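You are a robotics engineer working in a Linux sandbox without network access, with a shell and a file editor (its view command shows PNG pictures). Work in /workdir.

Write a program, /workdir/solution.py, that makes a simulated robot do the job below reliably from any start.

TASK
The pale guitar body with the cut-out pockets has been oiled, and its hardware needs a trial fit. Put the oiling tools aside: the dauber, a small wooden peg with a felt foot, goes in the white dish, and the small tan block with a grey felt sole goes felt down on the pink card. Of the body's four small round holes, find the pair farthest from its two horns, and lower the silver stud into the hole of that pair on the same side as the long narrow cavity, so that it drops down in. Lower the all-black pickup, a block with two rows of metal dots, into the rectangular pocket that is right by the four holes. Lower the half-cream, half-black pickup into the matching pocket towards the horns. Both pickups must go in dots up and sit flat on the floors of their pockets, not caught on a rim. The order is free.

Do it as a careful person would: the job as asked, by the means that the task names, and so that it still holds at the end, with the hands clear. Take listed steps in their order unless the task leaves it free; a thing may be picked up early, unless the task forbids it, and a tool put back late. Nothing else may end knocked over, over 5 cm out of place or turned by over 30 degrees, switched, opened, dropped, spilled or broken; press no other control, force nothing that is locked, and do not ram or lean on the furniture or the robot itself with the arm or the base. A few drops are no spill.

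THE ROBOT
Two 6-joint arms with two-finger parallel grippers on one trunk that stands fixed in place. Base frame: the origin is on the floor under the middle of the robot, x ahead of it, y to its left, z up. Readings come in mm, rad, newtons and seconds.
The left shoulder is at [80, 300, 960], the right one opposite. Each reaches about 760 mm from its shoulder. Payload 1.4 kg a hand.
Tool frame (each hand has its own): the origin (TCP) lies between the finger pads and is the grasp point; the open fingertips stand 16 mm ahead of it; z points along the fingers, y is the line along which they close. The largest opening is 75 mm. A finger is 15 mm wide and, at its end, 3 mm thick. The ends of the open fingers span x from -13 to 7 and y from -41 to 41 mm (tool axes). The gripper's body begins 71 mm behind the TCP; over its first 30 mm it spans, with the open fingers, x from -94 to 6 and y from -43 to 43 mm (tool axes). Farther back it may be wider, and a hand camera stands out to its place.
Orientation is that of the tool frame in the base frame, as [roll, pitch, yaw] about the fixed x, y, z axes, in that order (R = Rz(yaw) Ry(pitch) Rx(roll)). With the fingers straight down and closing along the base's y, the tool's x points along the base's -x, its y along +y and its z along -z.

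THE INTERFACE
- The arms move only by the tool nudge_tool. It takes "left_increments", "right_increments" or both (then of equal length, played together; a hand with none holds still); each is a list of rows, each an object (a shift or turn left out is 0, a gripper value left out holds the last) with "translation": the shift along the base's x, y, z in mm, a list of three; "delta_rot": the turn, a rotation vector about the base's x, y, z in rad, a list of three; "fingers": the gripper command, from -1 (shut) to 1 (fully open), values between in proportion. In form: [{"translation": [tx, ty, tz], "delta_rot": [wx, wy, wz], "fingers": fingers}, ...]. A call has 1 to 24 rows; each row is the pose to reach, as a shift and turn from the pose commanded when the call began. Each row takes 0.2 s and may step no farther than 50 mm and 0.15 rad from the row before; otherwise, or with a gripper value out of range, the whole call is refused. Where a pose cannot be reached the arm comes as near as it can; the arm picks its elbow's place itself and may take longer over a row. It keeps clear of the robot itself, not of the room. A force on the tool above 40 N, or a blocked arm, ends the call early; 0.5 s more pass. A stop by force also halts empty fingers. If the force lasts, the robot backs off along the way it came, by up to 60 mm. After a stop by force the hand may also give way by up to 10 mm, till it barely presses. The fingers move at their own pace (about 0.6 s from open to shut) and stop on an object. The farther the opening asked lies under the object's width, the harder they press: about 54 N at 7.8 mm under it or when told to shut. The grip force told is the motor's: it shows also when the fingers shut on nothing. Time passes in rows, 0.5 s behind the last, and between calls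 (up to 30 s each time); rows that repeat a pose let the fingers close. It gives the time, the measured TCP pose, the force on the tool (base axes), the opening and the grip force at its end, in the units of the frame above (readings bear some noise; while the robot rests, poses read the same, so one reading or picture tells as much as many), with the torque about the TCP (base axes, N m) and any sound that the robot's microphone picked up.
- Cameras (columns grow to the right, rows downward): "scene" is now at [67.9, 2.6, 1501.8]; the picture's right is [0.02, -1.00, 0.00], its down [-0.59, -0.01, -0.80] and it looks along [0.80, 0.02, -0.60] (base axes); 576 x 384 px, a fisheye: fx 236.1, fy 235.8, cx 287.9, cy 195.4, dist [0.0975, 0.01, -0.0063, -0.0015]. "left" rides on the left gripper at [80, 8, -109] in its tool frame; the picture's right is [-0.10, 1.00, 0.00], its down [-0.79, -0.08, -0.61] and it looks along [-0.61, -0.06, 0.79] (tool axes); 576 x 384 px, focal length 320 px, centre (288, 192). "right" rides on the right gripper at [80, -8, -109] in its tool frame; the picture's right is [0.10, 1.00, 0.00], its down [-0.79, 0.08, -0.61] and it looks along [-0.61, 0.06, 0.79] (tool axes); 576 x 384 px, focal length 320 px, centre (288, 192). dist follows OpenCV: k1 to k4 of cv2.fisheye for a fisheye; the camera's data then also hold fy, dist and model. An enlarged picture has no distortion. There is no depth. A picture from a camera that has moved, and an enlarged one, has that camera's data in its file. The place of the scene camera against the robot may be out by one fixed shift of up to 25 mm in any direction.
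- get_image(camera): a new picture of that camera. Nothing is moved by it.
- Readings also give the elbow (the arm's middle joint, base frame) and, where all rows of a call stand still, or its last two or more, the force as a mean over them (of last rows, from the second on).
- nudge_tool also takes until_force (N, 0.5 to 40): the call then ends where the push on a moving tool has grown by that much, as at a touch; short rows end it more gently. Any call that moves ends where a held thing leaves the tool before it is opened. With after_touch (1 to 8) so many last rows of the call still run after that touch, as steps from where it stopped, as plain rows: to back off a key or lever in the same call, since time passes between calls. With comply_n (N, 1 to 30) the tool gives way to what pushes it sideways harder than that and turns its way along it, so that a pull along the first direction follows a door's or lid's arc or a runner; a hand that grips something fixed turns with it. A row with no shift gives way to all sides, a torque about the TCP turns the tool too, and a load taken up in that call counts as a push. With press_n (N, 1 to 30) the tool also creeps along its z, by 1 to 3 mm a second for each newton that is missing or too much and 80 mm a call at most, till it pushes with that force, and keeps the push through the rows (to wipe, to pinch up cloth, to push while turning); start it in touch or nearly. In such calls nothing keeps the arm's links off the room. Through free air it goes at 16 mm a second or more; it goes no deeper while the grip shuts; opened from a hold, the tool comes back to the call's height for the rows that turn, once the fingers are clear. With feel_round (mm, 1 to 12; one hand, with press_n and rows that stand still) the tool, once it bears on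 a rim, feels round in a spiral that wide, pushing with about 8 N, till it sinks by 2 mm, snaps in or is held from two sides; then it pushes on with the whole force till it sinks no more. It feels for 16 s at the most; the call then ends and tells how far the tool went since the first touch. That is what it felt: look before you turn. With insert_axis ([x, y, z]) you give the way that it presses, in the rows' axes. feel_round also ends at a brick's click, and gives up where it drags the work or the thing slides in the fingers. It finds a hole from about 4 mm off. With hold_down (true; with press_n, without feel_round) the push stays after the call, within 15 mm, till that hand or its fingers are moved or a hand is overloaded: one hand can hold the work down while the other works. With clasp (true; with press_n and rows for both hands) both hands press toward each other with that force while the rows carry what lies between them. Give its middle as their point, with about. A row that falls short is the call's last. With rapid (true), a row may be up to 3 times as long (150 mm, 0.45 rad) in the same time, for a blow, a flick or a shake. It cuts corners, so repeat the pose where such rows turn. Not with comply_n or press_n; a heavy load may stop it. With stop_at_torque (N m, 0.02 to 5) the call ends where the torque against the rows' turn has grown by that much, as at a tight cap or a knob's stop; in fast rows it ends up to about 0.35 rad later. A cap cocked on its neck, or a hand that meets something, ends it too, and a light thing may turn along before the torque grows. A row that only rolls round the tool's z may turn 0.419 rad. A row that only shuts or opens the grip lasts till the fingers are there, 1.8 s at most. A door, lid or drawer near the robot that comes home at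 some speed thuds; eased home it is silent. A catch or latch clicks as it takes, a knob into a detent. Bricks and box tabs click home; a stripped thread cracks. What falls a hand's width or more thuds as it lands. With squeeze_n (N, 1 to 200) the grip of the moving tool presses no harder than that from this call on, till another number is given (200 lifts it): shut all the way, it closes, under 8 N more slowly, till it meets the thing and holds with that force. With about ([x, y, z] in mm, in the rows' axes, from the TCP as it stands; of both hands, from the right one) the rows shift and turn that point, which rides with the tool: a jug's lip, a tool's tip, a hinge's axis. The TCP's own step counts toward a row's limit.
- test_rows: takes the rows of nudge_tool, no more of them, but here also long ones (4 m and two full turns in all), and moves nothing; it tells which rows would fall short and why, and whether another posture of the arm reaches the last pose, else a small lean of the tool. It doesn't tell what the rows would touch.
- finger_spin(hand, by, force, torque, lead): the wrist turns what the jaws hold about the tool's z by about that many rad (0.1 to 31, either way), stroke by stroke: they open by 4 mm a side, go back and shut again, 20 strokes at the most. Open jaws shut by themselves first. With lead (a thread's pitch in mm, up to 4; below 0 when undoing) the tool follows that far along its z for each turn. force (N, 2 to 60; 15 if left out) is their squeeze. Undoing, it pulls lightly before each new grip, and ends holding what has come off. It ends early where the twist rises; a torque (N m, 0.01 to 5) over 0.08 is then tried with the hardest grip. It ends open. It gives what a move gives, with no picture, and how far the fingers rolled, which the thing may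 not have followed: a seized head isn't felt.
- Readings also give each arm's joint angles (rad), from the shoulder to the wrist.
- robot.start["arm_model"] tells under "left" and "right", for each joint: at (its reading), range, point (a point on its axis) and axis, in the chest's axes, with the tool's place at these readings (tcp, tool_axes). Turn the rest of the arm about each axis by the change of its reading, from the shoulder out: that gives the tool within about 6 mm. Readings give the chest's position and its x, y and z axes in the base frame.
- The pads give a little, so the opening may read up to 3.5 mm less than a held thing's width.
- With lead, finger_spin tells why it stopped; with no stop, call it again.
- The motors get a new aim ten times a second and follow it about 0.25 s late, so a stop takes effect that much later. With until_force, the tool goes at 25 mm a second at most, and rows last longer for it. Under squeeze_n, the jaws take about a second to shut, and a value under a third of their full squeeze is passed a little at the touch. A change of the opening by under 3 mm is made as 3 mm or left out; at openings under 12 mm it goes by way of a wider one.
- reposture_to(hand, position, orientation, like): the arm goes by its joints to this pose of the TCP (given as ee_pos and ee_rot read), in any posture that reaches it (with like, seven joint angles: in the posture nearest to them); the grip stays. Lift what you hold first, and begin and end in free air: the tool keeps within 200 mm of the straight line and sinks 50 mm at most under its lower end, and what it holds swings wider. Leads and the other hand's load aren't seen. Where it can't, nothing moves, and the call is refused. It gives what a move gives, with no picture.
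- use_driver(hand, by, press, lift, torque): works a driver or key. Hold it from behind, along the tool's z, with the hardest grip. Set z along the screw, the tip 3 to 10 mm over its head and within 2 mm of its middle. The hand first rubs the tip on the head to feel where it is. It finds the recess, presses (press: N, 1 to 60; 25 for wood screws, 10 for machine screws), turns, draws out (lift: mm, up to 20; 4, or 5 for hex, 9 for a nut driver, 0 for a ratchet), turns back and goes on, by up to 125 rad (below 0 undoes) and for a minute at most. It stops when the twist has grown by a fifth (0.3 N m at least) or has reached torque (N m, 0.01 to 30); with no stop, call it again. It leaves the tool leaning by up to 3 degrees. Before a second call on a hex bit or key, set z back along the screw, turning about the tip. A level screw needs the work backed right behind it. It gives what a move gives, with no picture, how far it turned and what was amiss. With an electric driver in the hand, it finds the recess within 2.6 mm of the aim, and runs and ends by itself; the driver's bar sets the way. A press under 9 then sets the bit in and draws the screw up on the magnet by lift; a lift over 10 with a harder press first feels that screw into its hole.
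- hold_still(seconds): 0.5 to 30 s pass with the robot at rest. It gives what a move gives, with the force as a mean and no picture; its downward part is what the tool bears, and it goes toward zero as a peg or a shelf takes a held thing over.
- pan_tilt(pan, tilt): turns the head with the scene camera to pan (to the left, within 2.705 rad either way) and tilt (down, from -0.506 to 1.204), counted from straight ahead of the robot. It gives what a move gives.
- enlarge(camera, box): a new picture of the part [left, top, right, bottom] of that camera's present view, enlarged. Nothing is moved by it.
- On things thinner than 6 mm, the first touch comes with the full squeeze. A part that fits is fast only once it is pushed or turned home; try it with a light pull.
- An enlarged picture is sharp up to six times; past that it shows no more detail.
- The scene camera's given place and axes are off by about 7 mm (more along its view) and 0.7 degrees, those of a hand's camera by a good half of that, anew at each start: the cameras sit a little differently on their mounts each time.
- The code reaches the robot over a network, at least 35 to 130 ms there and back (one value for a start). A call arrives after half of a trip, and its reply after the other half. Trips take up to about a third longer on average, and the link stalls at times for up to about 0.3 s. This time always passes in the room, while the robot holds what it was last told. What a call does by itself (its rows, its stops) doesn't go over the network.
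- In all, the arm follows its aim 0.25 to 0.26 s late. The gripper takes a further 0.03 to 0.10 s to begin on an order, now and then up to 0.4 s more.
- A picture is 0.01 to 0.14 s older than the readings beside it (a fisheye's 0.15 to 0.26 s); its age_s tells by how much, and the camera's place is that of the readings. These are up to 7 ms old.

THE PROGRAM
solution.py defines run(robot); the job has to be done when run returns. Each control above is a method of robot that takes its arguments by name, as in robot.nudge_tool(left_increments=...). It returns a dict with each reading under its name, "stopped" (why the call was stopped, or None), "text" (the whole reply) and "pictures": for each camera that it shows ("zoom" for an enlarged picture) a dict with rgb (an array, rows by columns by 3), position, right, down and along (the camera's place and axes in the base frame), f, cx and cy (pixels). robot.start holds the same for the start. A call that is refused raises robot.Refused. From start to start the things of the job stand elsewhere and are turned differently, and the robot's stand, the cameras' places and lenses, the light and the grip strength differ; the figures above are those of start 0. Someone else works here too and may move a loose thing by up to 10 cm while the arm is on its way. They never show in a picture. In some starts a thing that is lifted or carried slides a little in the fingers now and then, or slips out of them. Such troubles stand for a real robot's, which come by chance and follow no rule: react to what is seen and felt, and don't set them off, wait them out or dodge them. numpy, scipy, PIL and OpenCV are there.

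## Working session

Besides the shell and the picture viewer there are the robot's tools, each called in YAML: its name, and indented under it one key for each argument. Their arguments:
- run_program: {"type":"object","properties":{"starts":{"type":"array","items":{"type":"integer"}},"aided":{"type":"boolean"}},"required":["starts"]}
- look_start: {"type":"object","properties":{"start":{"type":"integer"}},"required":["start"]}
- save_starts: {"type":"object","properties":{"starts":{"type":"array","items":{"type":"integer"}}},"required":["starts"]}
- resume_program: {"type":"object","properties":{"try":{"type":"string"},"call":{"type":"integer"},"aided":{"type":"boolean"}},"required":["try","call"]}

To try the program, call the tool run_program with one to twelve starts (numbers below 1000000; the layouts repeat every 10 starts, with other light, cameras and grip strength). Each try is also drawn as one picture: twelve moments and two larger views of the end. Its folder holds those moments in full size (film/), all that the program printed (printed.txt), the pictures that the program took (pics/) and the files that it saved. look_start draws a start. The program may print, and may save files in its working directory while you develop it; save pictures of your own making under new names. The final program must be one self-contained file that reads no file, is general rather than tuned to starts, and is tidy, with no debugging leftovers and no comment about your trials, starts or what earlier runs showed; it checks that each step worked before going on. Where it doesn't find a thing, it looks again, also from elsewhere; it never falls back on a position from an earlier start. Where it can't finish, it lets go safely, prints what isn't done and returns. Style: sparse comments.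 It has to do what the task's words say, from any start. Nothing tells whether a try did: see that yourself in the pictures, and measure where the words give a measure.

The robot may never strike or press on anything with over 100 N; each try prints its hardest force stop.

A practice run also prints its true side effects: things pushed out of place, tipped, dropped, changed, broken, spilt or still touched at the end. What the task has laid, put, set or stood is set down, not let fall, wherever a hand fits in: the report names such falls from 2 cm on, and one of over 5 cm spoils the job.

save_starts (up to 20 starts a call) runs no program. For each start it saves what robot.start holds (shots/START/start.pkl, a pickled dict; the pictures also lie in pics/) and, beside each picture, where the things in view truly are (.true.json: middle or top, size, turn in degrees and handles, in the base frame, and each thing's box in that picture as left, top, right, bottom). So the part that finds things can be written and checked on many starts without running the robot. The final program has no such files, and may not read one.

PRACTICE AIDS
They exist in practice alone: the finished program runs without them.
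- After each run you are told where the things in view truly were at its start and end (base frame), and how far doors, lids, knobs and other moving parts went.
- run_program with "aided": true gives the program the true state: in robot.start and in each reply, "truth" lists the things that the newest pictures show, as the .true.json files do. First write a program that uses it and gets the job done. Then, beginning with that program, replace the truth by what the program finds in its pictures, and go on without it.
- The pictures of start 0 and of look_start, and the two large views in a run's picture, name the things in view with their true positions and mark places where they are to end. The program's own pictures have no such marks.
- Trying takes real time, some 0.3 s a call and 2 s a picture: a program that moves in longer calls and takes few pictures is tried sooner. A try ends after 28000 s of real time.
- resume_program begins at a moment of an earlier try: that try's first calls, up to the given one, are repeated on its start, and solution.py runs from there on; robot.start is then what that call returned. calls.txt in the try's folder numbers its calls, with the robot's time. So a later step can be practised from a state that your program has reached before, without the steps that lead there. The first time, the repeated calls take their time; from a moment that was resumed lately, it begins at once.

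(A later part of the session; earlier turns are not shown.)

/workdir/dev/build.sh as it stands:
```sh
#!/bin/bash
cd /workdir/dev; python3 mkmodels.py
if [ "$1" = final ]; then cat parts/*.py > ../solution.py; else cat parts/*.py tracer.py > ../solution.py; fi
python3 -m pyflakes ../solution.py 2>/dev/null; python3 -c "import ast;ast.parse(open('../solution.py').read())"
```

```bash
cd /workdir/dev; cat parts/d_models.py | cut -c1-200; cat parts/e_arm.py
```

```text
# ---------------------------------------------------------------- the things of the job, each in its own frame

BENCH, TOP, FLOOR = 900.0, 942.0, 924.0  # heights of the bench, the guitar's top and its pickup pockets' floors
DISH_HEIGHT = 36.3
ANY, LIGHTER, DARKER = (0, 0, 0), (1, 0, 0), (-1, 0, 0)

# Edge of the guitar's top face in tenths of a millimetre; the horns point along -y, the long cavity lies at -x.
CONTOUR = np.array([pair.split(",") for pair in """
1004,-2159 1043,-2138 1079,-2111 1100,-2090 1136,-2043 1157,-2003 1179,-1948 1193,-1890 1203,-1816 1204,-1741
1198,-1667 1187,-1608 1156,-1493 1098,-1340 1001,-1122 980,-1066 959,-995 939,-893 931,-803 932,-744 942,-655 967,-554
998,-470 1029,-402 1086,-297 1231,-54 1319,102 1394,248 1438,342 1503,509 1540,622 1584,780 1609,882 1632,1014
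1644,1117 1646,1207 1639,1311 1623,1399 1595,1499 1543,1623 1485,1727 1395,1846 1333,1910 1287,1948 1226,1991
1161,2028 1107,2054 1010,2090 909,2119 763,2146 644,2159 510,2168 331,2171 123,2167 -100,2169 -500,2155 -653,2138
-756,2123 -844,2104 -972,2066 -1056,2034 -1110,2009 -1163,1981 -1226,1941 -1274,1906 -1342,1847 -1394,1794 -1432,1748
-1475,1687 -1535,1584 -1578,1489 -1602,1419 -1618,1361 -1639,1244 -1645,1169 -1646,1095 -1643,1020 -1630,902 -1604,770
-1555,598 -1495,446 -1421,299 -1337,159 -1278,72 -1127,-132 -1061,-231 -1025,-296 -993,-363 -978,-405 -962,-463
-955,-507 -953,-581 -958,-641 -967,-685 -997,-784 -1059,-936 -1079,-992 -1094,-1050 -1105,-1109 -1108,-1183
-1104,-1243 -1086,-1315 -1057,-1383 -1025,-1434 -985,-1478 -963,-1497 -912,-1529 -884,-1539 -830,-1450 -771,-1383
-725,-1345 -688,-1320 -647,-1301 -605,-1287 -531,-1277 -487,-1281 -443,-1291 -402,-1309 -366,-1335 -336,-1368
-314,-1407 -303,-1412 -301,-1397 -317,-1234 -328,-1223 -370,-1208 -383,-1200 -389,-1187 -402,-1128 -413,-1119
-442,-1111 -468,-1097 -528,-1092 -587,-1100 -615,-1109 -653,-1132 -721,-1190 -749,-1200 -808,-1208 -837,-1202
-893,-1182 -935,-1139 -950,-1114 -957,-1055 -953,-1025 -924,-957 -868,-909 -797,-885 -784,-878 -775,-866 -770,-852
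-769,-345 -772,-301 -884,-8 -931,68 -942,78 -1034,127 -1053,150 -1141,450 -1157,474 -1213,525 -1227,550 -1246,607
-1232,740 -1233,770 -1319,1055 -1319,1070 -1308,1098 -1266,1160 -1244,1179 -1088,1230 -1058,1233 -1044,1229 -984,1185
-973,1174 -960,1148 -644,122 -633,94 -624,82 -611,75 -597,71 -567,69 -552,72 -526,85 -454,104 -445,116 -420,202
-411,214 -398,221 -383,224 273,239 303,236 315,229 325,217 331,188 329,128 336,116 379,105 391,96 399,83 401,68 401,9
396,-20 385,-31 372,-37 342,-41 329,-49 323,-153 317,-166 305,-176 292,-181 262,-184 -423,-202 -498,-198 -572,-210
-585,-217 -595,-228 -602,-257 -604,-734 -598,-748 -588,-759 -575,-766 -441,-777 -292,-778 -39,-769 274,-767 304,-769
318,-774 329,-784 335,-798 339,-827 339,-872 346,-885 390,-893 404,-899 415,-909 421,-923 425,-952 424,-1012 420,-1026
411,-1038 398,-1045 383,-1048 353,-1048 343,-1057 340,-1146 327,-1173 315,-1182 300,-1185 241,-1182 226,-1186
224,-1201 228,-1305 228,-1663 231,-1678 247,-1680 306,-1676 351,-1677 454,-1690 512,-1705 568,-1725 662,-1771
723,-1814 768,-1853 808,-1897 853,-1956 883,-2008 907,-2062 925,-2119 933,-2163 946,-2171 961,-2173
""".split()], float) / 10
HOLES = np.array([[-47.0, 85.6], [34.4, 87.3], [-42.6, 41.5], [31.1, 49.3]])
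HOLE_RADIUS = 4.9

# Seen edges of one finger in the tool's frame, with y counted outward from its pad.
FINGER = np.array([[5.99, 25.02, -53.7], [5.78, 7.59, -11.8], [5.62, 2.79, 15.63], [5.27, 0, 15.07], [-5.99, 0, 15.0],
                   [-26.58, 0.24, -9.74]])


def guitar_edges(step):
    rims = [closed(ring(HOLE_RADIUS, 0, hole)[::-1]) for hole in HOLES]
    lines = [along(closed(np.c_[CONTOUR, np.zeros(len(CONTOUR))]), step)] + [along(rim, step / 2) for rim in rims]
    points, directions = (np.vstack(column) for column in zip(*lines))
    return points, -directions, np.tile(DARKER, (len(points), 1)).astype(float)


GUITAR_EDGES = guitar_edges(3.0)
BRIDGE_POCKET = pose((-5.4, 1.3, FLOOR - TOP), 0.5 * DEG * UP)
NECK_POCKET = pose((-4.2, -97.2, FLOOR - TOP), 0.4 * DEG * UP)
STUD_HOLE = pose((-47.0, 84.4, 916 - TOP))


def guitar_relief():
    """Heights over the guitar's own frame, a millimetre to the cell, with its origin at cell (250, 250)."""
    top = cv2.fillPoly(np.zeros((500, 500), np.uint8), [(CONTOUR[:, ::-1] + 250).round().astype(np.int32)], 1)
    body = cv2.morphologyEx(top, cv2.MORPH_CLOSE, cv2.getStructuringElement(cv2.MORPH_ELLIPSE, (61, 61)))
    relief = np.where(body, 911.0, BENCH)
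    relief[208:284, 230:274] = relief[210:285, 131:174] = FLOOR
    relief[219:274, 72:162] = 911.0
    return np.where(top, TOP, relief).astype(np.float32)


RELIEF = guitar_relief()

# Tints against the bench's colour (logarithms of green, red over green, blue over green) and their spreads.
TINTS = {"orange": ((-0.7, 0.22, -0.46), (0.5, 0.09, 0.11)), "tan": ((-0.05, 0.08, -0.22), (0.25, 0.05, 0.07)),
         "white": ((-0.15, -0.09, 0.06), (0.25, 0.035, 0.035)), "pink": ((-0.08, 0.2, 0.24), (0.4, 0.12, 0.08)),
         "black": ((-1.15, -0.09, 0.11), (0.7, 0.06, 0.06)), "cream": ((0.2, -0.06, 0.01), (0.22, 0.12, 0.14)),
         "chrome": ((-0.5, -0.09, 0.06), (0.7, 0.045, 0.045)), "steel": ((-0.5, -0.01, -0.01), (0.22, 0.06, 0.06))}
WOOD = (0.3, -0.3, -0.9)


class Thing:
    """period: the turn about its upright after which it looks the same (0 if round). probes: (points, tint, weight).

    grips: (heading in its own frame, width, distance short of its middle), taken at grip_height.
    """

    def __init__(self, name, shape, probes, period, foot, grips=(), grip_height=0.0):
        self.name, self.shape, self.probes, self.period, self.foot = name, shape, probes, period, foot
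        self.grips, self.grip_height = grips, grip_height
        self.T = None


def pickup(name, half):
    marks = [(ring(2.4, 18.4, (9.93 * i, y), 10), ANY, 0.25, 1) for i in np.arange(6) - 2.5 for y in (-8.65, 8.65)]
    rim = np.roll(rounded(65.7, 16.7, 8.35, 18.4, 8.7), 3, 0)[:16]
    marks.append((np.vstack([rim, rim * [-1, -1, 1]]), ANY, -1, 0.45))
    bobbins = [(slab(65.7, 16.7, 8.35, 15.8, 18.4, y), shade)
               for y, shade in ((-8.7, LIGHTER), (8.7, LIGHTER if half == "black" else ANY))]
    rows = [box((-27, -10, 10, 27), (4 * side, 13 * side), [18.4]) for side in (-1, 1)]
    if half == "black":
        probes = [(slab(60, 28, 7, 4, 18.4)[::2], "black", 1), (np.vstack(rows), "cream", -0.7)]
    else:
        probes = [(rows[0], "black", 0.5), (rows[1], "cream", 0.5), (rows[1], "black", -0.7)]
    probes.append((rounded(96, 66, 25, 9)[::2], "black", -1.3))
    return Thing(name, Shape([(slab(66, 33.5, 6.8, 1.6, 15.8), LIGHTER)] + bobbins, marks), probes,
                 np.pi if half == "black" else 2 * np.pi, 12, ((0, 34, 0), (0, 34, 14), (np.pi / 2, 66, 0)), 19.5)


def make_things():
    stud = Shape([(lathe((3.9, 0), (4.55, 1), (4.55, 24.9)), ANY), (lathe((3.2, 24.9), (3.2, 31.8)), ANY),
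                  (lathe((6.45, 31.8), (6.45, 34.6), (3.7, 36.5)), ANY)])
    dauber = Shape([(lathe((13, 0), (13, 10)), ANY), (lathe((13, 10), (13, 17.7), (11.4, 20.5), (7.7, 25.7)), WOOD),
                    (lathe((7, 25.7), (8.95, 59.8), (5.2, 63.8)), WOOD)])
    block = Shape([(slab(60, 40, 1.5, 0, 6), ANY),
                   (np.vstack([slab(52.5, 31.5, 0.5, 6, 32), slab(59.2, 38.2, 3.2, 10, 28)]), WOOD)])
    round_block = np.vstack([box((-38, 38), (-12, 12), [32]), box([0], (-28, 28), [32])])
    dish = Shape([(lathe((26.4, 0), (36, 31)), ANY), (lathe((37.9, 31), (37.9, DISH_HEIGHT)), None)],
                 [(ring(37.4, DISH_HEIGHT, count=48), (-0.8, 0.3, 0.5), 0.25, 1)])
    card = Shape([(slab(127, 76, 0.5, 0.5, 1.8), (0, -0.8, 0.6))])
    return (
        Thing("dauber", dauber, [(box([0], [0], (22, 32, 42, 52, 62)), "orange", 1),
                                 (box([0], (-18, 18), (40, 60)), "orange", -1)], 0, 0, ((0, 17.5, 0),), 53),
        Thing("felt block", block, [(box((-22, 0, 22), (-12, 12), [32]), "tan", 1), (round_block, "tan", -1)],
              np.pi, 12, ((0, 39, 0), (np.pi / 2, 59, 0)), 23),
        pickup("cream and black pickup", "cream"),
        pickup("black pickup", "black"),
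        Thing("stud", stud, [(box([0], [0], (4, 9, 14, 19)), "steel", 0.5), (ring(3, 36, count=4), "chrome", 0.5),
                             (box([0], (-10, 10), (10, 20)), "steel", -0.4), (ring(11, 36, count=6), "chrome", -0.5)],
              0, 0, ((0, 13, 0),), 33.2),
        Thing("white dish", dish, [(np.vstack([ring(12, 36, count=4), ring(27, 36, count=8)]), "white", 1),
                                   (ring(50, 36, count=8), "white", -1)], 0, 12),
        Thing("pink card", card, [(box((-55, 0, 55), (-30, 30), [2]), "pink", 1),
                                  (box((-75, 0, 75), (-50, 50), [2]), "pink", -1)], np.pi, 12))


# ---------------------------------------------------------------- the arms

PAD = np.array([-1.5, 0, 7.0])  # the middle of the pads' ends, where things are taken


def finger_edges(gap):
    points, directions = [], []
    for side in (1, -1):
        line = FINGER * [1, side, 1] + [0, side * gap / 2, 0]
        for a, b, count in zip(line, line[1:], (12, 12, 2, 5, 12)):
            points.append(np.linspace(a + 0.15 * (b - a), b - 0.15 * (b - a), count))
            directions.append(np.tile(-side * unit(b - a), (count, 1)))
    points = np.vstack(points)
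    return points, np.vstack(directions), np.tile(LIGHTER, (len(points), 1)).astype(float)


def hand_solids(gap):
    """The fingers and the gripper's body as convex solids in the tool's frame."""
    tip = np.vstack([FINGER[1:], [[-6, 2.8, 15.6], [-27, 6, -12], [6, 0, -12]]])
    root = np.vstack([FINGER[[0, 1, 5]], [[6, 0, -12], [6, 0, -71], [6, 25, -71], [-60, 0, -71], [-60, 25, -71]]])
    fingers = [part * [1, side, 1] + [0, side * gap / 2, 0] for side in (1, -1) for part in (tip, root)]
    return fingers + [box((-94, 6), (-43, 43), (-101, -71))]


class Arm:
    """One arm. The world's frame is the one the head camera sees; the arm learns how its readings differ from it."""

    UPPER, FORE, WRIST = 264.0, 252.2, 74.0
    WRIST_CENTRE = np.array([-43.6, 0, -166.5])
    # Errors: the base's twist, joints two to five, droop with reach, the tool's twist, and a twist that holds nearby.
    PRIOR = spread([15, 15, 4], np.array([0.3, 0.3, 1.0]) * DEG, np.array([0.4, 0.5, 2, 1.8, 0.2]) * DEG,
                   [3] * 3, np.array([1.5, 1.5, 3.5]) * DEG, [2] * 3, [0.3 * DEG] * 3)
    BANDS = np.array([5, 10, 7, 6, 5, 4.5]) / 1000  # how far each joint trails its aim through friction and play
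    PLAY = 0.0025  # the first joint's share of that which its reading does not show
    STIFFNESS = np.array([80, 80, 80, 10, 10, 10]) * 1000.0  # of the joints' drives, N mm per rad
    FLEX = 0.45  # mm per N by which the readings sink under a push while the tool stands still

    def __init__(self, robot, side):
        self.robot, self.side, self.state = robot, side, robot.start
        self.sign = 1 if side == "left" else -1
        self.shoulder = np.array([60.0, 300.0 * self.sign, 960.0])
        self.lens = View(robot.start["pictures"][side])
        self.told_mount = self.mount = inv(self.reading) @ self.lens.told
        self.error, self.cov = np.zeros(len(self.PRIOR)), self.PRIOR.copy()
        self.last_look = self.reading
        self.slack, self.play = np.zeros(6), 0.0
        self.calibrated = False
        self.held = self.hold = self.first_hold = self.origin = None

    @property
    def reading(self):
        axes = Rotation.from_euler("xyz", self.state[self.side + "_ee_rot"]).as_matrix()
        return pose(self.state[self.side + "_ee_pos"], axes)

    @property
    def gap(self):
        return self.state[self.side + "_finger_gap"]

    @property
    def swing(self):
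        """The first joint's turn to the left; the two arms count it in mirrored ways."""
        return -self.sign * self.state[self.side + "_joint angles"][0]

    @property
    def tool(self):
        return self.corrected(self.reading)

    def azimuth(self, point):
        return bearing(point[:2] - self.shoulder[:2])

    def posture(self, reading):
        """Places and axes of the joints, and how much room the tightest of them has left (rad)."""
        centre = apply(reading, self.WRIST_CENTRE)
        azimuth = self.azimuth(centre)
        out, across = np.array([np.cos(azimuth), np.sin(azimuth), 0]), np.array([-np.sin(azimuth), np.cos(azimuth), 0])
        fingers = reading[:3, 2]
        link = unit(fingers - (fingers @ across) * across)
        shoulder, wrist = self.shoulder + 20 * out, centre - self.WRIST * link
        span = np.linalg.norm(wrist - shoulder)
        straight = (span ** 2 - self.UPPER ** 2 - self.FORE ** 2) / (2 * self.UPPER * self.FORE)
        bend = np.arccos(np.clip(straight, -1, 1))
        slant = np.arctan2((wrist - shoulder) @ out, wrist[2] - shoulder[2])
        upper = slant - bend * self.FORE / (self.UPPER + self.FORE)
        elbow = shoulder + self.UPPER * (np.sin(upper) * out + np.cos(upper) * UP)
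        pitch = wrap(np.arctan2(link @ out, link[2]) - upper - bend) - 0.24
        hinge = np.cross(across, link)
        roll = np.arctan2(hinge @ reading[:3, 1], hinge @ reading[:3, 0])
        room = min(bend - 0.25 - 5 * max(straight - 1, 0), 2.7 - bend, 4 * (1.51 - abs(pitch)), 2.0 - abs(roll),
                   1.35 - abs(np.arcsin(fingers @ across)), 2 * (upper + 0.6))
        return [(shoulder - 20 * out, UP), (shoulder, across), (elbow, across), (wrist, across), (centre, hinge),
                (centre, fingers)], room

    def screws(self, reading):
        """The tool's twist for a unit turn of each joint, a row to the joint."""
        joints, _ = self.posture(reading)
        return np.array([np.r_[np.cross(axis, reading[:3, 3] - point), axis] for point, axis in joints])

    def nearness(self, reading):
        twist = twist_between(self.last_look, reading)
        return np.exp(-(np.linalg.norm(twist[:3]) + 150 * np.linalg.norm(twist[3:])) / 250)

    def arrive(self, reading):
        """Lets the error that held near the last look fade on the way to this one."""
        fade = np.r_[np.ones(17), np.full(6, min(self.nearness(reading), 0.99))]
        self.error = fade * self.error
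        self.cov = np.outer(fade, fade) * self.cov + (1 - fade ** 2) * self.PRIOR
        if self.nearness(reading) < 0.999:
            loose = self.screws(reading) * np.array([[1.2], [0.3], [0.3], [0.5], [2.5], [2.5]]) / 1000
            self.cov[17:, 17:] += loose.T @ loose
        self.last_look = reading

    def corrector(self, reading):
        """The tool's pose in the world at this reading, as a function of the errors."""
        screws, near = self.screws(reading), self.nearness(reading)
        droop = screws[1] * (np.linalg.norm(reading[:2, 3] - self.shoulder[:2]) - 500) / 100

        def corrected(error):
            base = nudged(pose(self.shoulder), error[:6]) @ pose(-self.shoulder)
            twist = np.r_[self.play, error[6:10], 0] @ screws + error[10] * droop + near * error[17:]
            return base @ nudged(reading, twist) @ pose(error[11:14], error[14:17])
        return corrected

    def corrected(self, reading):
        return self.corrector(reading)(self.error)

    def reading_for(self, T):
        reading = T
        for _ in range(3):
            reading = reading @ inv(self.corrected(reading)) @ T
        return reading

    def room(self, T):
        base = nudged(pose(self.shoulder), self.error[:6]) @ pose(-self.shoulder)
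        return self.posture(inv(base) @ T @ inv(pose(self.error[11:14], self.error[14:17])))[1]

    def eased(self, T):
        """T with the fingers tilted outward as far as it takes to be in reach."""
        azimuth = self.azimuth(T[:3, 3])
        tilts = [nudged(T, np.r_[0, 0, 0, np.sin(azimuth), -np.cos(azimuth), 0] * k * DEG) for k in range(25)]
        return max(tilts, key=lambda tilted: min(self.room(tilted), 0.2))

    def above(self, T, height):
        """T raised and drawn back along the fingers' heading, which keeps it in reach."""
        return self.eased(pose(T[:3, 3] + height * (UP - 0.6 * T[:3, 2] * [1, 1, 0]), T[:3, :3]))

    def body(self, gap):
        """Points on the fingers, the gripper and the camera, in the tool's frame."""
        camera = apply(self.mount, box((-13, 0, 13), (-13, 13), (-28, -14, 0)))
        lines = [FINGER * [1, side, 1] + [0, side * gap / 2, 0] for side in (1, -1)]
        lines += [box([6], [side * gap / 2], (15, -71)) for side in (1, -1)]
        return np.vstack([camera, *hand_solids(gap), *(along(line, 5)[0] for line in lines)])

    def command(self, start, aims, gap=None):
        twists = [twist_between(start, aim) for aim in aims]
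        rows = [{"translation": twist[:3].tolist(), "delta_rot": twist[3:].tolist()} for twist in twists]
        if gap is not None:
            rows = [dict(row, fingers=float(np.clip(gap / 37.5 - 1, -1, 1))) for row in rows]
        try:
            self.state = self.robot.nudge_tool(**{self.side + "_increments": rows})
        except self.robot.Refused as why:
            raise Failed(f"a move of the {self.side} arm was refused: {why}")

    def aims(self, poses):
        """What to command for these readings so that each joint's slack is taken up on the way, and the slack then."""
        slack, aims = self.slack, []
        taken_up = slack @ self.screws(self.reading)
        for before, T in zip([self.reading] + poses, poses):
            screws = self.screws(T)
            limit = np.maximum(self.BANDS, np.abs(slack))
            turns = np.linalg.lstsq(screws.T, twist_between(before, T), rcond=1e-6)[0]
            slack = np.clip(slack + 4 * turns, -limit, limit)
            aims.append(nudged(T, slack @ screws - taken_up))
        return aims, slack

    def send(self, poses, gap=None):
        """Goes through these readings in one call, and learns from where it ends how much slack is taken up."""
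        aims, slack = self.aims(poses)
        screws = self.screws(poses[-1])
        swing = self.swing
        self.command(self.reading, aims, gap)
        play = np.clip(self.play + swing - self.swing, -self.PLAY, self.PLAY)
        miss = twist_between(poses[-1], self.reading) + (play - self.play) * screws[0]
        doubt = spread(0.5 * self.BANDS) @ screws
        slack = slack - 0.7 * doubt @ np.linalg.solve(screws.T @ doubt + spread([0.7] * 3, [0.002] * 3), miss)
        self.slack, self.play = np.clip(slack, -1.2 * self.BANDS, 1.2 * self.BANDS), play
        if self.state["stopped"]:
            raise Failed(f"the {self.side} arm was stopped: {self.state['stopped']}")

    def loaded(self, reading, force):
        """The aim at which the soft joints push straight down with this force while the tool stays at the reading."""
        aim, pads = reading, apply(reading, PAD)
        for (point, axis), stiffness in zip(self.posture(reading)[0][::-1], self.STIFFNESS[::-1]):
            aim = pose(point, axis * (axis @ np.cross(pads - point, -force * UP)) / stiffness) @ pose(-point) @ aim
        return aim

    def press(self, force, sink, approach=()):
        """Pushes straight down on what may give way by about that far, and eases off again where it got to.

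        The approach, pairs of a reading and a force, is played first.
        """
        start, light = approach[-1] if approach else (self.reading, 0)
        ramp = np.minimum(np.arange(1, 12) / 8, 1)
        poses, forces = zip(*approach, *((raised(start, -s * sink), light + s * (force - light)) for s in ramp))
        aims, self.slack = self.aims(list(poses))
        lead = twist_between(poses[-1], aims[-1])
        aims = [self.reading, *map(self.loaded, aims, forces)]
        for first in range(1, len(aims), 24):
            self.command(aims[first - 1], aims[first:first + 24])
            if self.state["stopped"]:  # a stop takes the push off by itself
                self.slack = np.zeros(6)
                return
        rest = nudged(raised(start, min(self.reading[2, 3] - start[2, 3] + self.FLEX * force, 0)), lead)
        self.command(aims[-1], [self.loaded(rest, s * force) for s in np.linspace(1, 0, 7)[1:]])

    def path(self, start, goal, step):
        """Readings between two, along an arc round the shoulder."""
        swing = wrap(self.azimuth(goal[:3, 3]) - self.azimuth(start[:3, 3]))

        def swung(T, angle):
            return pose(self.shoulder, angle * UP) @ pose(-self.shoulder) @ T
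        twist = twist_between(start, swung(goal, -swing))
        radius = max(np.linalg.norm(T[:2, 3] - self.shoulder[:2]) for T in (start, goal))
        length = np.hypot(np.linalg.norm(twist[:3]), radius * swing)
        count = int(max(length / step, (np.linalg.norm(twist[3:]) + abs(swing)) / 0.085, 3)) + 1
        return [swung(nudged(start, s * twist), s * swing) for s in np.arange(1, count + 1) / count]

    def travel(self, *goals, step=22, gap=None):
        poses = [self.reading]
        for goal in goals:
            poses += self.path(poses[-1], goal, step)
        for first in range(1, len(poses), 24):
            shift = twist_between(poses[first - 1], self.reading)
            self.send([nudged(T, shift) for T in poses[first:first + 24]], gap)

    def move(self, *goals, **options):
        self.travel(*map(self.reading_for, goals), **options)

    def settle(self, goal, across=1.0, height=1.5, angle=0.8 * DEG, tries=5):
        for left in range(tries, -1, -1):
            miss = twist_between(self.tool, goal)
            there = np.linalg.norm(miss[:2]) < across and abs(miss[2]) < height and np.linalg.norm(miss[3:]) < angle
            if there or not left:
                return there
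            self.move(nudged(self.tool, 0.8 * miss), step=8)

    def set_gap(self, gap):
        self.send([self.reading] * 2, gap)

    def check_grip(self):
        self.state = self.robot.hold_still(seconds=1.0)
        if self.held and self.gap < 2.5:
            print(f"the {self.held.name} slipped out of the fingers")
            self.held.T = self.held = None

    def park(self):
        self.travel(pose((300, 560 * self.sign, 1100), hand_axes(48 * DEG * self.sign, 35 * DEG)))
```

```bash
cd /workdir/dev; ./build.sh final; cp ../solution.py final_v2.py; cp -r parts parts_old_10; awk 'length>120' ../solution.py; wc -l ../solution.py; diff final_v1.py final_v2.py; cat drop.py exp25.py; cat lib.py
```

```text
1523 ../solution.py
143a144,153
>     def measure_tints(self, bench):
>         """Colours against those of the bench, which fills most of this slice of the picture."""
>         logs = np.log(cv2.GaussianBlur(self.rgb.astype(np.float32), (0, 0), 0.8) + 8)
>         clipped = logs > np.log(258)
>         shown = self.hidden[bench] == 0
>         hues = (logs - logs[..., 1:2])[bench][shown & ~clipped[bench].any(2)]
>         logs -= np.median(hues, 0) + np.median(logs[bench][shown][:, 1])
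>         red, green, blue = cv2.split(np.where(clipped, logs.max(2, keepdims=True), logs))
>         self.tint = np.where(self.hidden[..., None], 0, np.dstack([green, red - green, blue - green]))
> 
147,150d156
<     def rays(self, pixels):
<         pixels = np.atleast_2d(pixels)
<         return np.c_[(pixels - self.centre) / self.f, np.ones(len(pixels))]
< 
814,815d819
<         logs = np.log(cv2.GaussianBlur(view.rgb.astype(np.float32), (0, 0), 0.8) + 8)
<         tint = np.dstack([logs[..., 1], logs[..., 0] - logs[..., 1], logs[..., 2] - logs[..., 1]])
817,818c821
<         bench = np.s_[140:420:4, 140:-140:4]
<         view.tint = np.where(view.hidden[..., None], 0, tint - np.median(tint[bench][view.hidden[bench] == 0], 0))
---
>         view.measure_tints(np.s_[140:420:4, 140:-140:4])
904c907
<         guesses = [T for rating, T in rated if rating > rated[0][0] - 0.3]
---
>         guesses = [T for rating, T in rated if rating > rated[0][0] - 0.45]
908c911
<         """Sets the thing's pose by the first guess that a close look, with the head's or a hand's camera, bears out."""
---
>         """Sets the thing's pose by the guess that a close look, with the head's or a hand's camera, bears out best."""
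911c914
<             T, share = self.inspect(thing, guess, arm)
---
>             T, share = self.inspect(thing, guess, arm) if least < 0.93 else (None, 0)
913,915c916,917
<                 thing.T = T
<                 return True
<         return False
---
>                 thing.T, least = T, share + 0.08
>         return thing.T is not None


# ======== experiment: let things fall while they are carried
_rng = [None]; _drops = Counter(); _pending = [None]; _fell = []
DROPS = 1
NAMES = {"dauber": "felt oil dauber", "felt block": "felt waxing block", "cream and black pickup": "cream striped pickup", "black pickup": "black pickup", "stud": "bridge stud"}
WHICH = set(NAMES)
_cross = Job.cross
def cross(self, arm, goal, gap=None):
    if _rng[0] is None: _rng[0] = np.random.default_rng(int(abs(self.world.guitar[:3, 3].sum()) * 1000))
    th = arm.held
    if th and th.name in WHICH and _drops[th] < DROPS and not getattr(self, "_out", 0):
        _drops[th] += 1
        _pending[0] = (arm.tool[:3, 3].copy(), _rng[0].uniform(0.05, 0.95) * np.linalg.norm((goal - arm.tool)[:2, 3]))
    try: return _cross(self, arm, goal, gap)
    finally: _pending[0] = None
Job.cross = cross
_send = Arm.send
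def send(self, poses, gap=None):
    if _pending[0] is not None and self.held:
        at, far = _pending[0]
        k = next((k for k, T in enumerate(poses) if np.linalg.norm(self.corrected(T)[:2, 3] - at[:2]) > far), None)
        if k is not None:
            _pending[0] = None
            poses = poses[:k + 2]
            aims, self.slack = self.aims(poses)
            rows = [{"translation": t[:3].tolist(), "delta_rot": t[3:].tolist()} for t in (twist_between(self.reading, a) for a in aims)]
            for r in rows[max(k - 1, 0):]: r["fingers"] = float(min((self.gap + 5) / 37.5 - 1, 1))
            self.state = self.robot.nudge_tool(**{self.side + "_increments": rows})
            _fell.append((self.held, self.tool))
            self.command(self.reading, [self.reading] * 2); self.command(self.reading, [self.reading] * 2, 0)
            raise Failed("DROP")
    return _send(self, poses, gap)
Arm.send = send
def _true(job, th):
    t = job.robot.get_image(camera="scene").get("truth") or []
    if isinstance(t, dict): t = t["things"]
    return next((x for x in t if x["name"] == NAMES[th.name]), None)
def work(self):
    w = self.world
    for arm in self.arms:
        arm.travel(pose(arm.reading[:3, 3] + [-15, 0, 110], arm.reading[:3, :3])); arm.park()
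    w.review(self.seats)
    for k, th in enumerate(self.order):
        if th.T is None: continue
        n = len(_fell)
        try: self.attempt(th)
        except Failed as why: _say(why)
        w.aim_head(0.0); w.survey()
        if len(_fell) == n: continue
        t = _true(self, th)
        _print(th.name[:6], t and (t["centre"], t["tilt"]), end="; ")
        at = np.array(t["centre"]) - [569, 0, 0] * np.zeros(3) if t else _fell[-1][1][:3, 3] * [1, 1, 0] + [0, 0, 920]
        close = w.head_view(at, 110)
        _pk.dump(dict(name=th.name, true=t, tool=_fell[-1][1], guitar=w.guitar, eye_error=w.eye_error, things={x.name: x.T for x in w.things}, plan=_pack(w.plan), tint=np.float16(w.plan.tint), close=_pack(close)), open("drop_%d.pkl" % k, "wb"))
        if t: th.T = pose(np.r_[at[:2], t["foot_top_z"][1] - th.shape.points[:, 2].max()], (t["yaw"] + 90) * DEG * UP)
Job.work = work
def print(*a, **k): _say("PRINT", *a)
import glob,sys,pickle
sys.path.insert(0,'/workdir/dev')
for f in sorted(glob.glob('/workdir/dev/parts/*.py')): exec(compile(open(f).read(),f,'exec'))
from mont import mont
np.set_printoptions(precision=2,suppress=True,linewidth=200)
def draw(view,edges,im=None,colour=(0,0,255),n=0):
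    im=view.rgb[...,::-1].copy() if im is None else im
    for u,nn in zip(edges.pixels,edges.normals):
        cv2.circle(im,tuple((u*16).astype(int)),10,colour,-1,cv2.LINE_AA,4)
        if n: cv2.line(im,tuple((u*16).astype(int)),tuple(((u+n*nn)*16).astype(int)),colour,1,cv2.LINE_AA,4)
    return im
import json,os
from PIL import Image
def load(path):
    p=json.load(open(path[:-4]+'.json'));p['rgb']=np.array(Image.open(path).convert('RGB'));return p
def zooms(run): return [load(f) for f in sorted(glob.glob(f'/workdir/runs/{run}/pics/*_zoom.png'))]
TRUTH=pickle.load(open('/workdir/dev/truth.pkl','rb'))

def _view(v):
    _,png,f,c,told,hid=v
    view=View(dict(rgb=cv2.imdecode(np.frombuffer(png,np.uint8),1),f=f,cx=c[0]+.5,cy=c[1]+.5,position=told[:3,3],right=told[:3,0],down=told[:3,1],along=told[:3,2]))
    view.hidden=cv2.imdecode(np.frombuffer(hid,np.uint8),0);return view
def snap(path):
    d=pickle.load(open(path,'rb'));w=World(None);w.guitar,w.eye_errors[0.0]=d["guitar"],d["eye_error"]
    T={t.name:t for t in w.things}
    for n,x in d['things'].items(): T[n].T=x
    def un(v):
        if isinstance(v,list): return [un(x) for x in v]
        if isinstance(v,tuple) and v and isinstance(v[0],str):
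            if v[0]=='view': return _view(v)
            if v[0]=='thing': return T[v[1]]
            if v[0]=='arm':
                a=Arm.__new__(Arm);a.side=v[1];a.sign=1 if v[1]=='left' else -1;a.shoulder=np.array([60.,300*a.sign,960]);a.state=v[3];a.play=0.;a.calibrated=True;a.slack=np.zeros(6)
                for k,x in v[2].items(): setattr(a,k,un(x))
                return a
        return v
    return d['name'],w,un(d['args']),d['kw']
LAST=[]
_fit0=fit
def fit(views, model, place, prior, reaches, shift=None, start=None):
    r=_fit0(views, model, place, prior, reaches, shift, start);LAST[:]=[views,model,place(r.x),r,place(np.zeros(len(r.x)))];return r
def overlay(k=0,scale=1,crop=None):
    views,model,T,r,T0=LAST;v=views[k];e=model(v,T)
    im=cv2.resize(v.rgb[...,::-1],None,fx=scale,fy=scale,interpolation=cv2.INTER_CUBIC)
    if len(e.points)>2:
        sc=v.f/apply(T,e.points)[:,2];miss,con=e.search(max(2,round(.7*np.median(sc))))
        ok=(con>1.2)&(np.abs(miss)<np.maximum(1.3,.5*sc))
        for u,o in zip(e.pixels,ok): cv2.circle(im,tuple((((u+.5)*scale-.5)*16).astype(int)),14,(0,200,0) if o else (0,0,255),-1,cv2.LINE_AA,4)
    if crop:
        lo=np.maximum((e.pixels.min(0)-15)*scale,0).astype(int);hi=((e.pixels.max(0)+15)*scale).astype(int);im=im[lo[1]:hi[1],lo[0]:hi[0]]
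    return im
unview=_view
```

run_program:
  starts: [99,100,101,102,103,104]

```text
start 99: the program ran to its end; ended at 422 s after 354 calls; force stops 0; side effects: none; picture: runs/057_start99/film.png
truly, at the start (base frame, mm): lower tailpiece hole top [522.0, 28.0, 916.0], turned -15.0 degrees; felt oil dauber middle [564.0, -163.0, 943.0], turned -90.0 degrees; white oil dish middle [547.0, -370.0, 918.0], turned -52.0 degrees; felt waxing block middle [530.0, 140.0, 958.0], turned -90.0 degrees; build card middle [447.0, 485.0, 901.0], turned -134.0 degrees; black pickup middle [469.0, 287.0, 910.0], turned -159.0 degrees; bridge pickup pocket top [563.0, -55.0, 924.0], turned -90.0 degrees; cream striped pickup middle [460.0, -270.0, 910.0], turned -90.0 degrees; neck pickup pocket top [564.0, -153.0, 924.0], turned -90.0 degrees; tool drawer middle [600.0, 370.0, 740.0], slid to 0.0 (shut 0.0, open 360.0); hardware drawer middle [600.0, -410.0, 740.0], slid to 0.0 (shut 0.0, open 360.0); guitar body middle [569.0, -56.0, 921.0], turned -90.0 degrees; drilled stud holder middle [705.0, -400.0, 911.0], turned -108.0 degrees; clamp drawer middle [600.0, -20.0, 740.0], slid to 0.0 (shut 0.0, open 360.0)
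truly, at the end (base frame, mm): bridge stud middle [522.0, 28.0, 934.0], turned -60.0 degrees; lower tailpiece hole top [522.0, 28.0, 916.0], turned -15.0 degrees; felt oil dauber middle [548.0, -368.0, 936.0], turned -114.0 degrees; white oil dish middle [547.0, -370.0, 918.0], turned -52.0 degrees; felt waxing block middle [447.0, 484.0, 918.0], turned -134.0 degrees; build card middle [447.0, 485.0, 901.0], turned -134.0 degrees; black pickup middle [563.0, -56.0, 934.0], turned -89.0 degrees; bridge pickup pocket top [563.0, -55.0, 924.0], turned -90.0 degrees; cream striped pickup middle [567.0, -153.0, 934.0], turned -88.0 degrees; neck pickup pocket top [564.0, -153.0, 924.0], turned -90.0 degrees
truly, parts that move: tool drawer slides from 0 (shut) to 360 (open) mm: 0 at the start, 0 to 0 on the way, 0 at the end; hardware drawer slides from 0 (shut) to 360 (open) mm: 0 at the start, 0 to 0 on the way, 0 at the end; clamp drawer slides from 0 (shut) to 360 (open) mm: 0 at the start, 0 to 0 on the way, 0 at the end; maple board middle fret slides from 0 (shut) to 2 (open) mm: 0 at the start, 0 to 0 on the way, 0 at the end; rosewood board middle fret slides from 0 (shut) to 2 (open) mm: 0 at the start, 0 to 0 on the way, 0 at the end; bench scale tare button slides from 0 (shut) to 2 (open) mm: -0 at the start, -0 to -0 on the way, -0 at the end
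Everything is in place.

start 100: the program ran to its end; ended at 479 s after 381 calls; force stops 0; side effects: none; picture: runs/057_start100/film.png
truly, at the start (base frame, mm): lower tailpiece hole top [572.0, 28.0, 916.0], turned -15.0 degrees; felt oil dauber middle [614.0, -163.0, 943.0], turned -90.0 degrees; white oil dish middle [670.0, -356.0, 918.0], turned 178.0 degrees; felt waxing block middle [580.0, 140.0, 958.0], turned -90.0 degrees; build card middle [491.0, 444.0, 901.0], turned -108.0 degrees; black pickup middle [562.0, 267.0, 910.0], turned 22.0 degrees; bridge pickup pocket top [613.0, -55.0, 924.0], turned -90.0 degrees; cream striped pickup middle [510.0, -270.0, 910.0], turned -90.0 degrees; neck pickup pocket top [614.0, -153.0, 924.0], turned -90.0 degrees; tool drawer middle [650.0, 370.0, 740.0], slid to 0.0 (shut 0.0, open 360.0); hardware drawer middle [650.0, -410.0, 740.0], slid to 0.0 (shut 0.0, open 360.0); drilled stud holder middle [755.0, -400.0, 911.0], turned -108.0 degrees; guitar body middle [619.0, -56.0, 921.0], turned -90.0 degrees; clamp drawer middle [650.0, -20.0, 740.0], slid to 0.0 (shut 0.0, open 360.0)
truly, at the end (base frame, mm): bridge stud middle [572.0, 28.0, 934.0], turned -64.0 degrees; lower tailpiece hole top [572.0, 28.0, 916.0], turned -15.0 degrees; felt oil dauber middle [671.0, -355.0, 936.0], turned -109.0 degrees; white oil dish middle [670.0, -356.0, 918.0], turned 178.0 degrees; felt waxing block middle [492.0, 442.0, 918.0], turned -109.0 degrees; build card middle [492.0, 444.0, 901.0], turned -108.0 degrees; black pickup middle [614.0, -57.0, 934.0], turned 91.0 degrees; bridge pickup pocket top [613.0, -55.0, 924.0], turned -90.0 degrees; cream striped pickup middle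 [616.0, -154.0, 934.0], turned -89.0 degrees; neck pickup pocket top [614.0, -153.0, 924.0], turned -90.0 degrees
truly, parts that move: tool drawer slides from 0 (shut) to 360 (open) mm: 0 at the start, 0 to 0 on the way, 0 at the end; hardware drawer slides from 0 (shut) to 360 (open) mm: 0 at the start, 0 to 0 on the way, 0 at the end; clamp drawer slides from 0 (shut) to 360 (open) mm: 0 at the start, 0 to 0 on the way, 0 at the end; rosewood board middle fret slides from 0 (shut) to 2 (open) mm: 0 at the start, 0 to 0 on the way, 0 at the end; bench scale tare button slides from 0 (shut) to 2 (open) mm: -0 at the start, -0 to -0 on the way, -0 at the end
the cream and black pickup is not where it was
Everything is in place.

start 101: the program ran to its end; ended at 422 s after 360 calls; force stops 0; side effects: none; picture: runs/057_start101/film.png
truly, at the start (base frame, mm): bridge stud middle [550.0, -250.0, 918.0], turned -90.0 degrees; lower tailpiece hole top [522.0, 28.0, 916.0], turned -15.0 degrees; felt oil dauber middle [564.0, -163.0, 943.0], turned -90.0 degrees; felt waxing block middle [530.0, 140.0, 958.0], turned -90.0 degrees; build card middle [460.0, 447.0, 901.0], turned 138.0 degrees; black pickup middle [567.0, 328.0, 910.0], turned -121.0 degrees; bridge pickup pocket top [563.0, -55.0, 924.0], turned -90.0 degrees; cream striped pickup middle [460.0, -270.0, 910.0], turned -90.0 degrees; neck pickup pocket top [564.0, -153.0, 924.0], turned -90.0 degrees; tool drawer middle [600.0, 370.0, 740.0], slid to 0.0 (shut 0.0, open 360.0); hardware drawer middle [600.0, -410.0, 740.0], slid to 0.0 (shut 0.0, open 360.0); guitar body middle [569.0, -56.0, 921.0], turned -90.0 degrees; drilled stud holder middle [705.0, -400.0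, 911.0], turned -108.0 degrees; clamp drawer middle [600.0, -20.0, 740.0], slid to 0.0 (shut 0.0, open 360.0)
truly, at the end (base frame, mm): bridge stud middle [522.0, 28.0, 934.0], turned -61.0 degrees; lower tailpiece hole top [522.0, 28.0, 916.0], turned -15.0 degrees; felt oil dauber middle [503.0, -420.0, 936.0], turned -120.0 degrees; white oil dish middle [501.0, -419.0, 918.0], turned 48.0 degrees; felt waxing block middle [462.0, 446.0, 918.0], turned -43.0 degrees; build card middle [460.0, 447.0, 901.0], turned 138.0 degrees; black pickup middle [566.0, -53.0, 934.0], turned -92.0 degrees; bridge pickup pocket top [563.0, -55.0, 924.0], turned -90.0 degrees; cream striped pickup middle [566.0, -154.0, 934.0], turned -89.0 degrees; neck pickup pocket top [564.0, -153.0, 924.0], turned -90.0 degrees
truly, parts that move: tool drawer slides from 0 (shut) to 360 (open) mm: 0 at the start, 0 to 0 on the way, 0 at the end; hardware drawer slides from 0 (shut) to 360 (open) mm: 0 at the start, 0 to 0 on the way, 0 at the end; clamp drawer slides from 0 (shut) to 360 (open) mm: 0 at the start, 0 to 0 on the way, 0 at the end; maple board middle fret slides from 0 (shut) to 2 (open) mm: 0 at the start, 0 to 0 on the way, 0 at the end; rosewood board middle fret slides from 0 (shut) to 2 (open) mm: 0 at the start, 0 to 0 on the way, 0 at the end; bench scale tare button slides from 0 (shut) to 2 (open) mm: -0 at the start, -0 to -0 on the way, -0 at the end
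Everything is in place.

start 102: the program ran to its end; ended at 445 s after 365 calls; force stops 0; side effects: none; picture: runs/057_start102/film.png
truly, at the start (base frame, mm): lower tailpiece hole top [522.0, 28.0, 916.0], turned -15.0 degrees; felt oil dauber middle [564.0, -163.0, 943.0], turned -90.0 degrees; felt waxing block middle [530.0, 140.0, 958.0], turned -90.0 degrees; black pickup middle [474.0, 311.0, 910.0], turned -49.0 degrees; bridge pickup pocket top [563.0, -55.0, 924.0], turned -90.0 degrees; cream striped pickup middle [460.0, -270.0, 910.0], turned -90.0 degrees; neck pickup pocket top [564.0, -153.0, 924.0], turned -90.0 degrees; tool drawer middle [600.0, 370.0, 740.0], slid to 0.0 (shut 0.0, open 360.0); hardware drawer middle [600.0, -410.0, 740.0], slid to 0.0 (shut 0.0, open 360.0); guitar body middle [569.0, -56.0, 921.0], turned -90.0 degrees; drilled stud holder middle [705.0, -400.0, 911.0], turned -108.0 degrees; clamp drawer middle [600.0, -20.0, 740.0], slid to 0.0 (shut 0.0, open 360.0)
truly, at the end (base frame, mm): bridge stud middle [522.0, 28.0, 934.0], turned -61.0 degrees; lower tailpiece hole top [522.0, 28.0, 916.0], turned -15.0 degrees; felt oil dauber middle [541.0, -421.0, 936.0], turned -120.0 degrees; white oil dish middle [538.0, -420.0, 918.0], turned -34.0 degrees; felt waxing block middle [543.0, 436.0, 918.0], turned -59.0 degrees; build card middle [542.0, 436.0, 901.0], turned -59.0 degrees; black pickup middle [564.0, -55.0, 934.0], turned -88.0 degrees; bridge pickup pocket top [563.0, -55.0, 924.0], turned -90.0 degrees; cream striped pickup middle [566.0, -154.0, 934.0], turned -87.0 degrees; neck pickup pocket top [564.0, -153.0, 924.0], turned -90.0 degrees; wooden mallet middle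 [712.0, 505.0, 930.0], turned 88.0 degrees
truly, parts that move: tool drawer slides from 0 (shut) to 360 (open) mm: 0 at the start, 0 to 0 on the way, 0 at the end; hardware drawer slides from 0 (shut) to 360 (open) mm: 0 at the start, 0 to 0 on the way, 0 at the end; clamp drawer slides from 0 (shut) to 360 (open) mm: 0 at the start, 0 to 0 on the way, 0 at the end; maple board middle fret slides from 0 (shut) to 2 (open) mm: 0 at the start, 0 to 0 on the way, 0 at the end; rosewood board middle fret slides from 0 (shut) to 2 (open) mm: 0 at the start, 0 to 0 on the way, 0 at the end; bench scale tare button slides from 0 (shut) to 2 (open) mm: -0 at the start, -0 to -0 on the way, -0 at the end
Everything is in place.

start 103: the program ran to its end; ended at 455 s after 397 calls; force stops 0; side effects: none; picture: runs/057_start103/film.png
truly, at the start (base frame, mm): bridge stud middle [600.0, -200.0, 918.0], turned -90.0 degrees; lower tailpiece hole top [572.0, 78.0, 916.0], turned -15.0 degrees; felt oil dauber middle [614.0, -113.0, 943.0], turned -90.0 degrees; white oil dish middle [636.0, -332.0, 918.0], turned 49.0 degrees; felt waxing block middle [580.0, 190.0, 958.0], turned -90.0 degrees; build card middle [488.0, 367.0, 901.0], turned -72.0 degrees; bridge pickup pocket top [613.0, -5.0, 924.0], turned -90.0 degrees; cream striped pickup middle [510.0, -220.0, 910.0], turned -90.0 degrees; neck pickup pocket top [614.0, -103.0, 924.0], turned -90.0 degrees; hardware drawer middle [650.0, -360.0, 740.0], slid to 0.0 (shut 0.0, open 360.0); tool drawer middle [650.0, 420.0, 740.0], slid to 0.0 (shut 0.0, open 360.0); guitar body middle [619.0, -6.0, 921.0], turned -90.0 degrees; drilled stud holder middle [755.0, -350.0, 911.0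], turned -108.0 degrees; clamp drawer middle [650.0, 30.0, 740.0], slid to 0.0 (shut 0.0, open 360.0)
truly, at the end (base frame, mm): bridge stud middle [572.0, 78.0, 934.0], turned -64.0 degrees; lower tailpiece hole top [572.0, 78.0, 916.0], turned -15.0 degrees; felt oil dauber middle [640.0, -332.0, 936.0], turned -107.0 degrees; white oil dish middle [636.0, -332.0, 918.0], turned 49.0 degrees; felt waxing block middle [490.0, 367.0, 918.0], turned -72.0 degrees; build card middle [488.0, 367.0, 901.0], turned -72.0 degrees; black pickup middle [617.0, -7.0, 934.0], turned 91.0 degrees; bridge pickup pocket top [613.0, -5.0, 924.0], turned -90.0 degrees; cream striped pickup middle [614.0, -106.0, 934.0], turned -89.0 degrees; neck pickup pocket top [614.0, -103.0, 924.0], turned -90.0 degrees
truly, parts that move: hardware drawer slides from 0 (shut) to 360 (open) mm: 0 at the start, 0 to 0 on the way, 0 at the end; tool drawer slides from 0 (shut) to 360 (open) mm: 0 at the start, 0 to 0 on the way, 0 at the end; clamp drawer slides from 0 (shut) to 360 (open) mm: 0 at the start, 0 to 0 on the way, 0 at the end; maple board middle fret slides from 0 (shut) to 2 (open) mm: 0 at the start, 0 to 0 on the way, 0 at the end; rosewood board middle fret slides from 0 (shut) to 2 (open) mm: 0 at the start, 0 to 0 on the way, 0 at the end; bench scale tare button slides from 0 (shut) to 2 (open) mm: -0 at the start, -0 to -0 on the way, -0 at the end
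Everything is in place.

start 104: the program ran to its end; ended at 484 s after 416 calls; force stops 0; side effects: none; picture: runs/057_start104/film.png
truly, at the start (base frame, mm): lower tailpiece hole top [572.0, 78.0, 916.0], turned -15.0 degrees; felt oil dauber middle [614.0, -113.0, 943.0], turned -90.0 degrees; felt waxing block middle [580.0, 190.0, 958.0], turned -90.0 degrees; build card middle [502.0, 415.0, 901.0], turned 172.0 degrees; black pickup middle [593.0, 260.0, 910.0], turned 95.0 degrees; bridge pickup pocket top [613.0, -5.0, 924.0], turned -90.0 degrees; cream striped pickup middle [510.0, -220.0, 910.0], turned -90.0 degrees; neck pickup pocket top [614.0, -103.0, 924.0], turned -90.0 degrees; hardware drawer middle [650.0, -360.0, 740.0], slid to 0.0 (shut 0.0, open 360.0); tool drawer middle [650.0, 420.0, 740.0], slid to 0.0 (shut 0.0, open 360.0); guitar body middle [619.0, -6.0, 921.0], turned -90.0 degrees; drilled stud holder middle [755.0, -350.0, 911.0], turned -108.0 degrees; clamp drawer middle [650.0, 30.0, 740.0], slid to 0.0 (shut 0.0, open 360.0)
truly, at the end (base frame, mm): bridge stud middle [572.0, 78.0, 934.0], turned -65.0 degrees; lower tailpiece hole top [572.0, 78.0, 916.0], turned -15.0 degrees; felt oil dauber middle [602.0, -401.0, 936.0], turned -118.0 degrees; white oil dish middle [599.0, -400.0, 918.0], turned 128.0 degrees; felt waxing block middle [502.0, 415.0, 918.0], turned -8.0 degrees; build card middle [502.0, 415.0, 901.0], turned 172.0 degrees; black pickup middle [614.0, -5.0, 934.0], turned 91.0 degrees; bridge pickup pocket top [613.0, -5.0, 924.0], turned -90.0 degrees; cream striped pickup middle [614.0, -105.0, 934.0], turned -89.0 degrees; neck pickup pocket top [614.0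, -103.0, 924.0], turned -90.0 degrees
truly, parts that move: hardware drawer slides from 0 (shut) to 360 (open) mm: 0 at the start, 0 to 0 on the way, 0 at the end; tool drawer slides from 0 (shut) to 360 (open) mm: 0 at the start, 0 to 0 on the way, 0 at the end; clamp drawer slides from 0 (shut) to 360 (open) mm: 0 at the start, 0 to 0 on the way, 0 at the end; maple board middle fret slides from 0 (shut) to 2 (open) mm: 0 at the start, 0 to 0 on the way, 0 at the end; bench scale tare button slides from 0 (shut) to 2 (open) mm: -0 at the start, -0 to -0 on the way, -0 at the end
Everything is in place.
```

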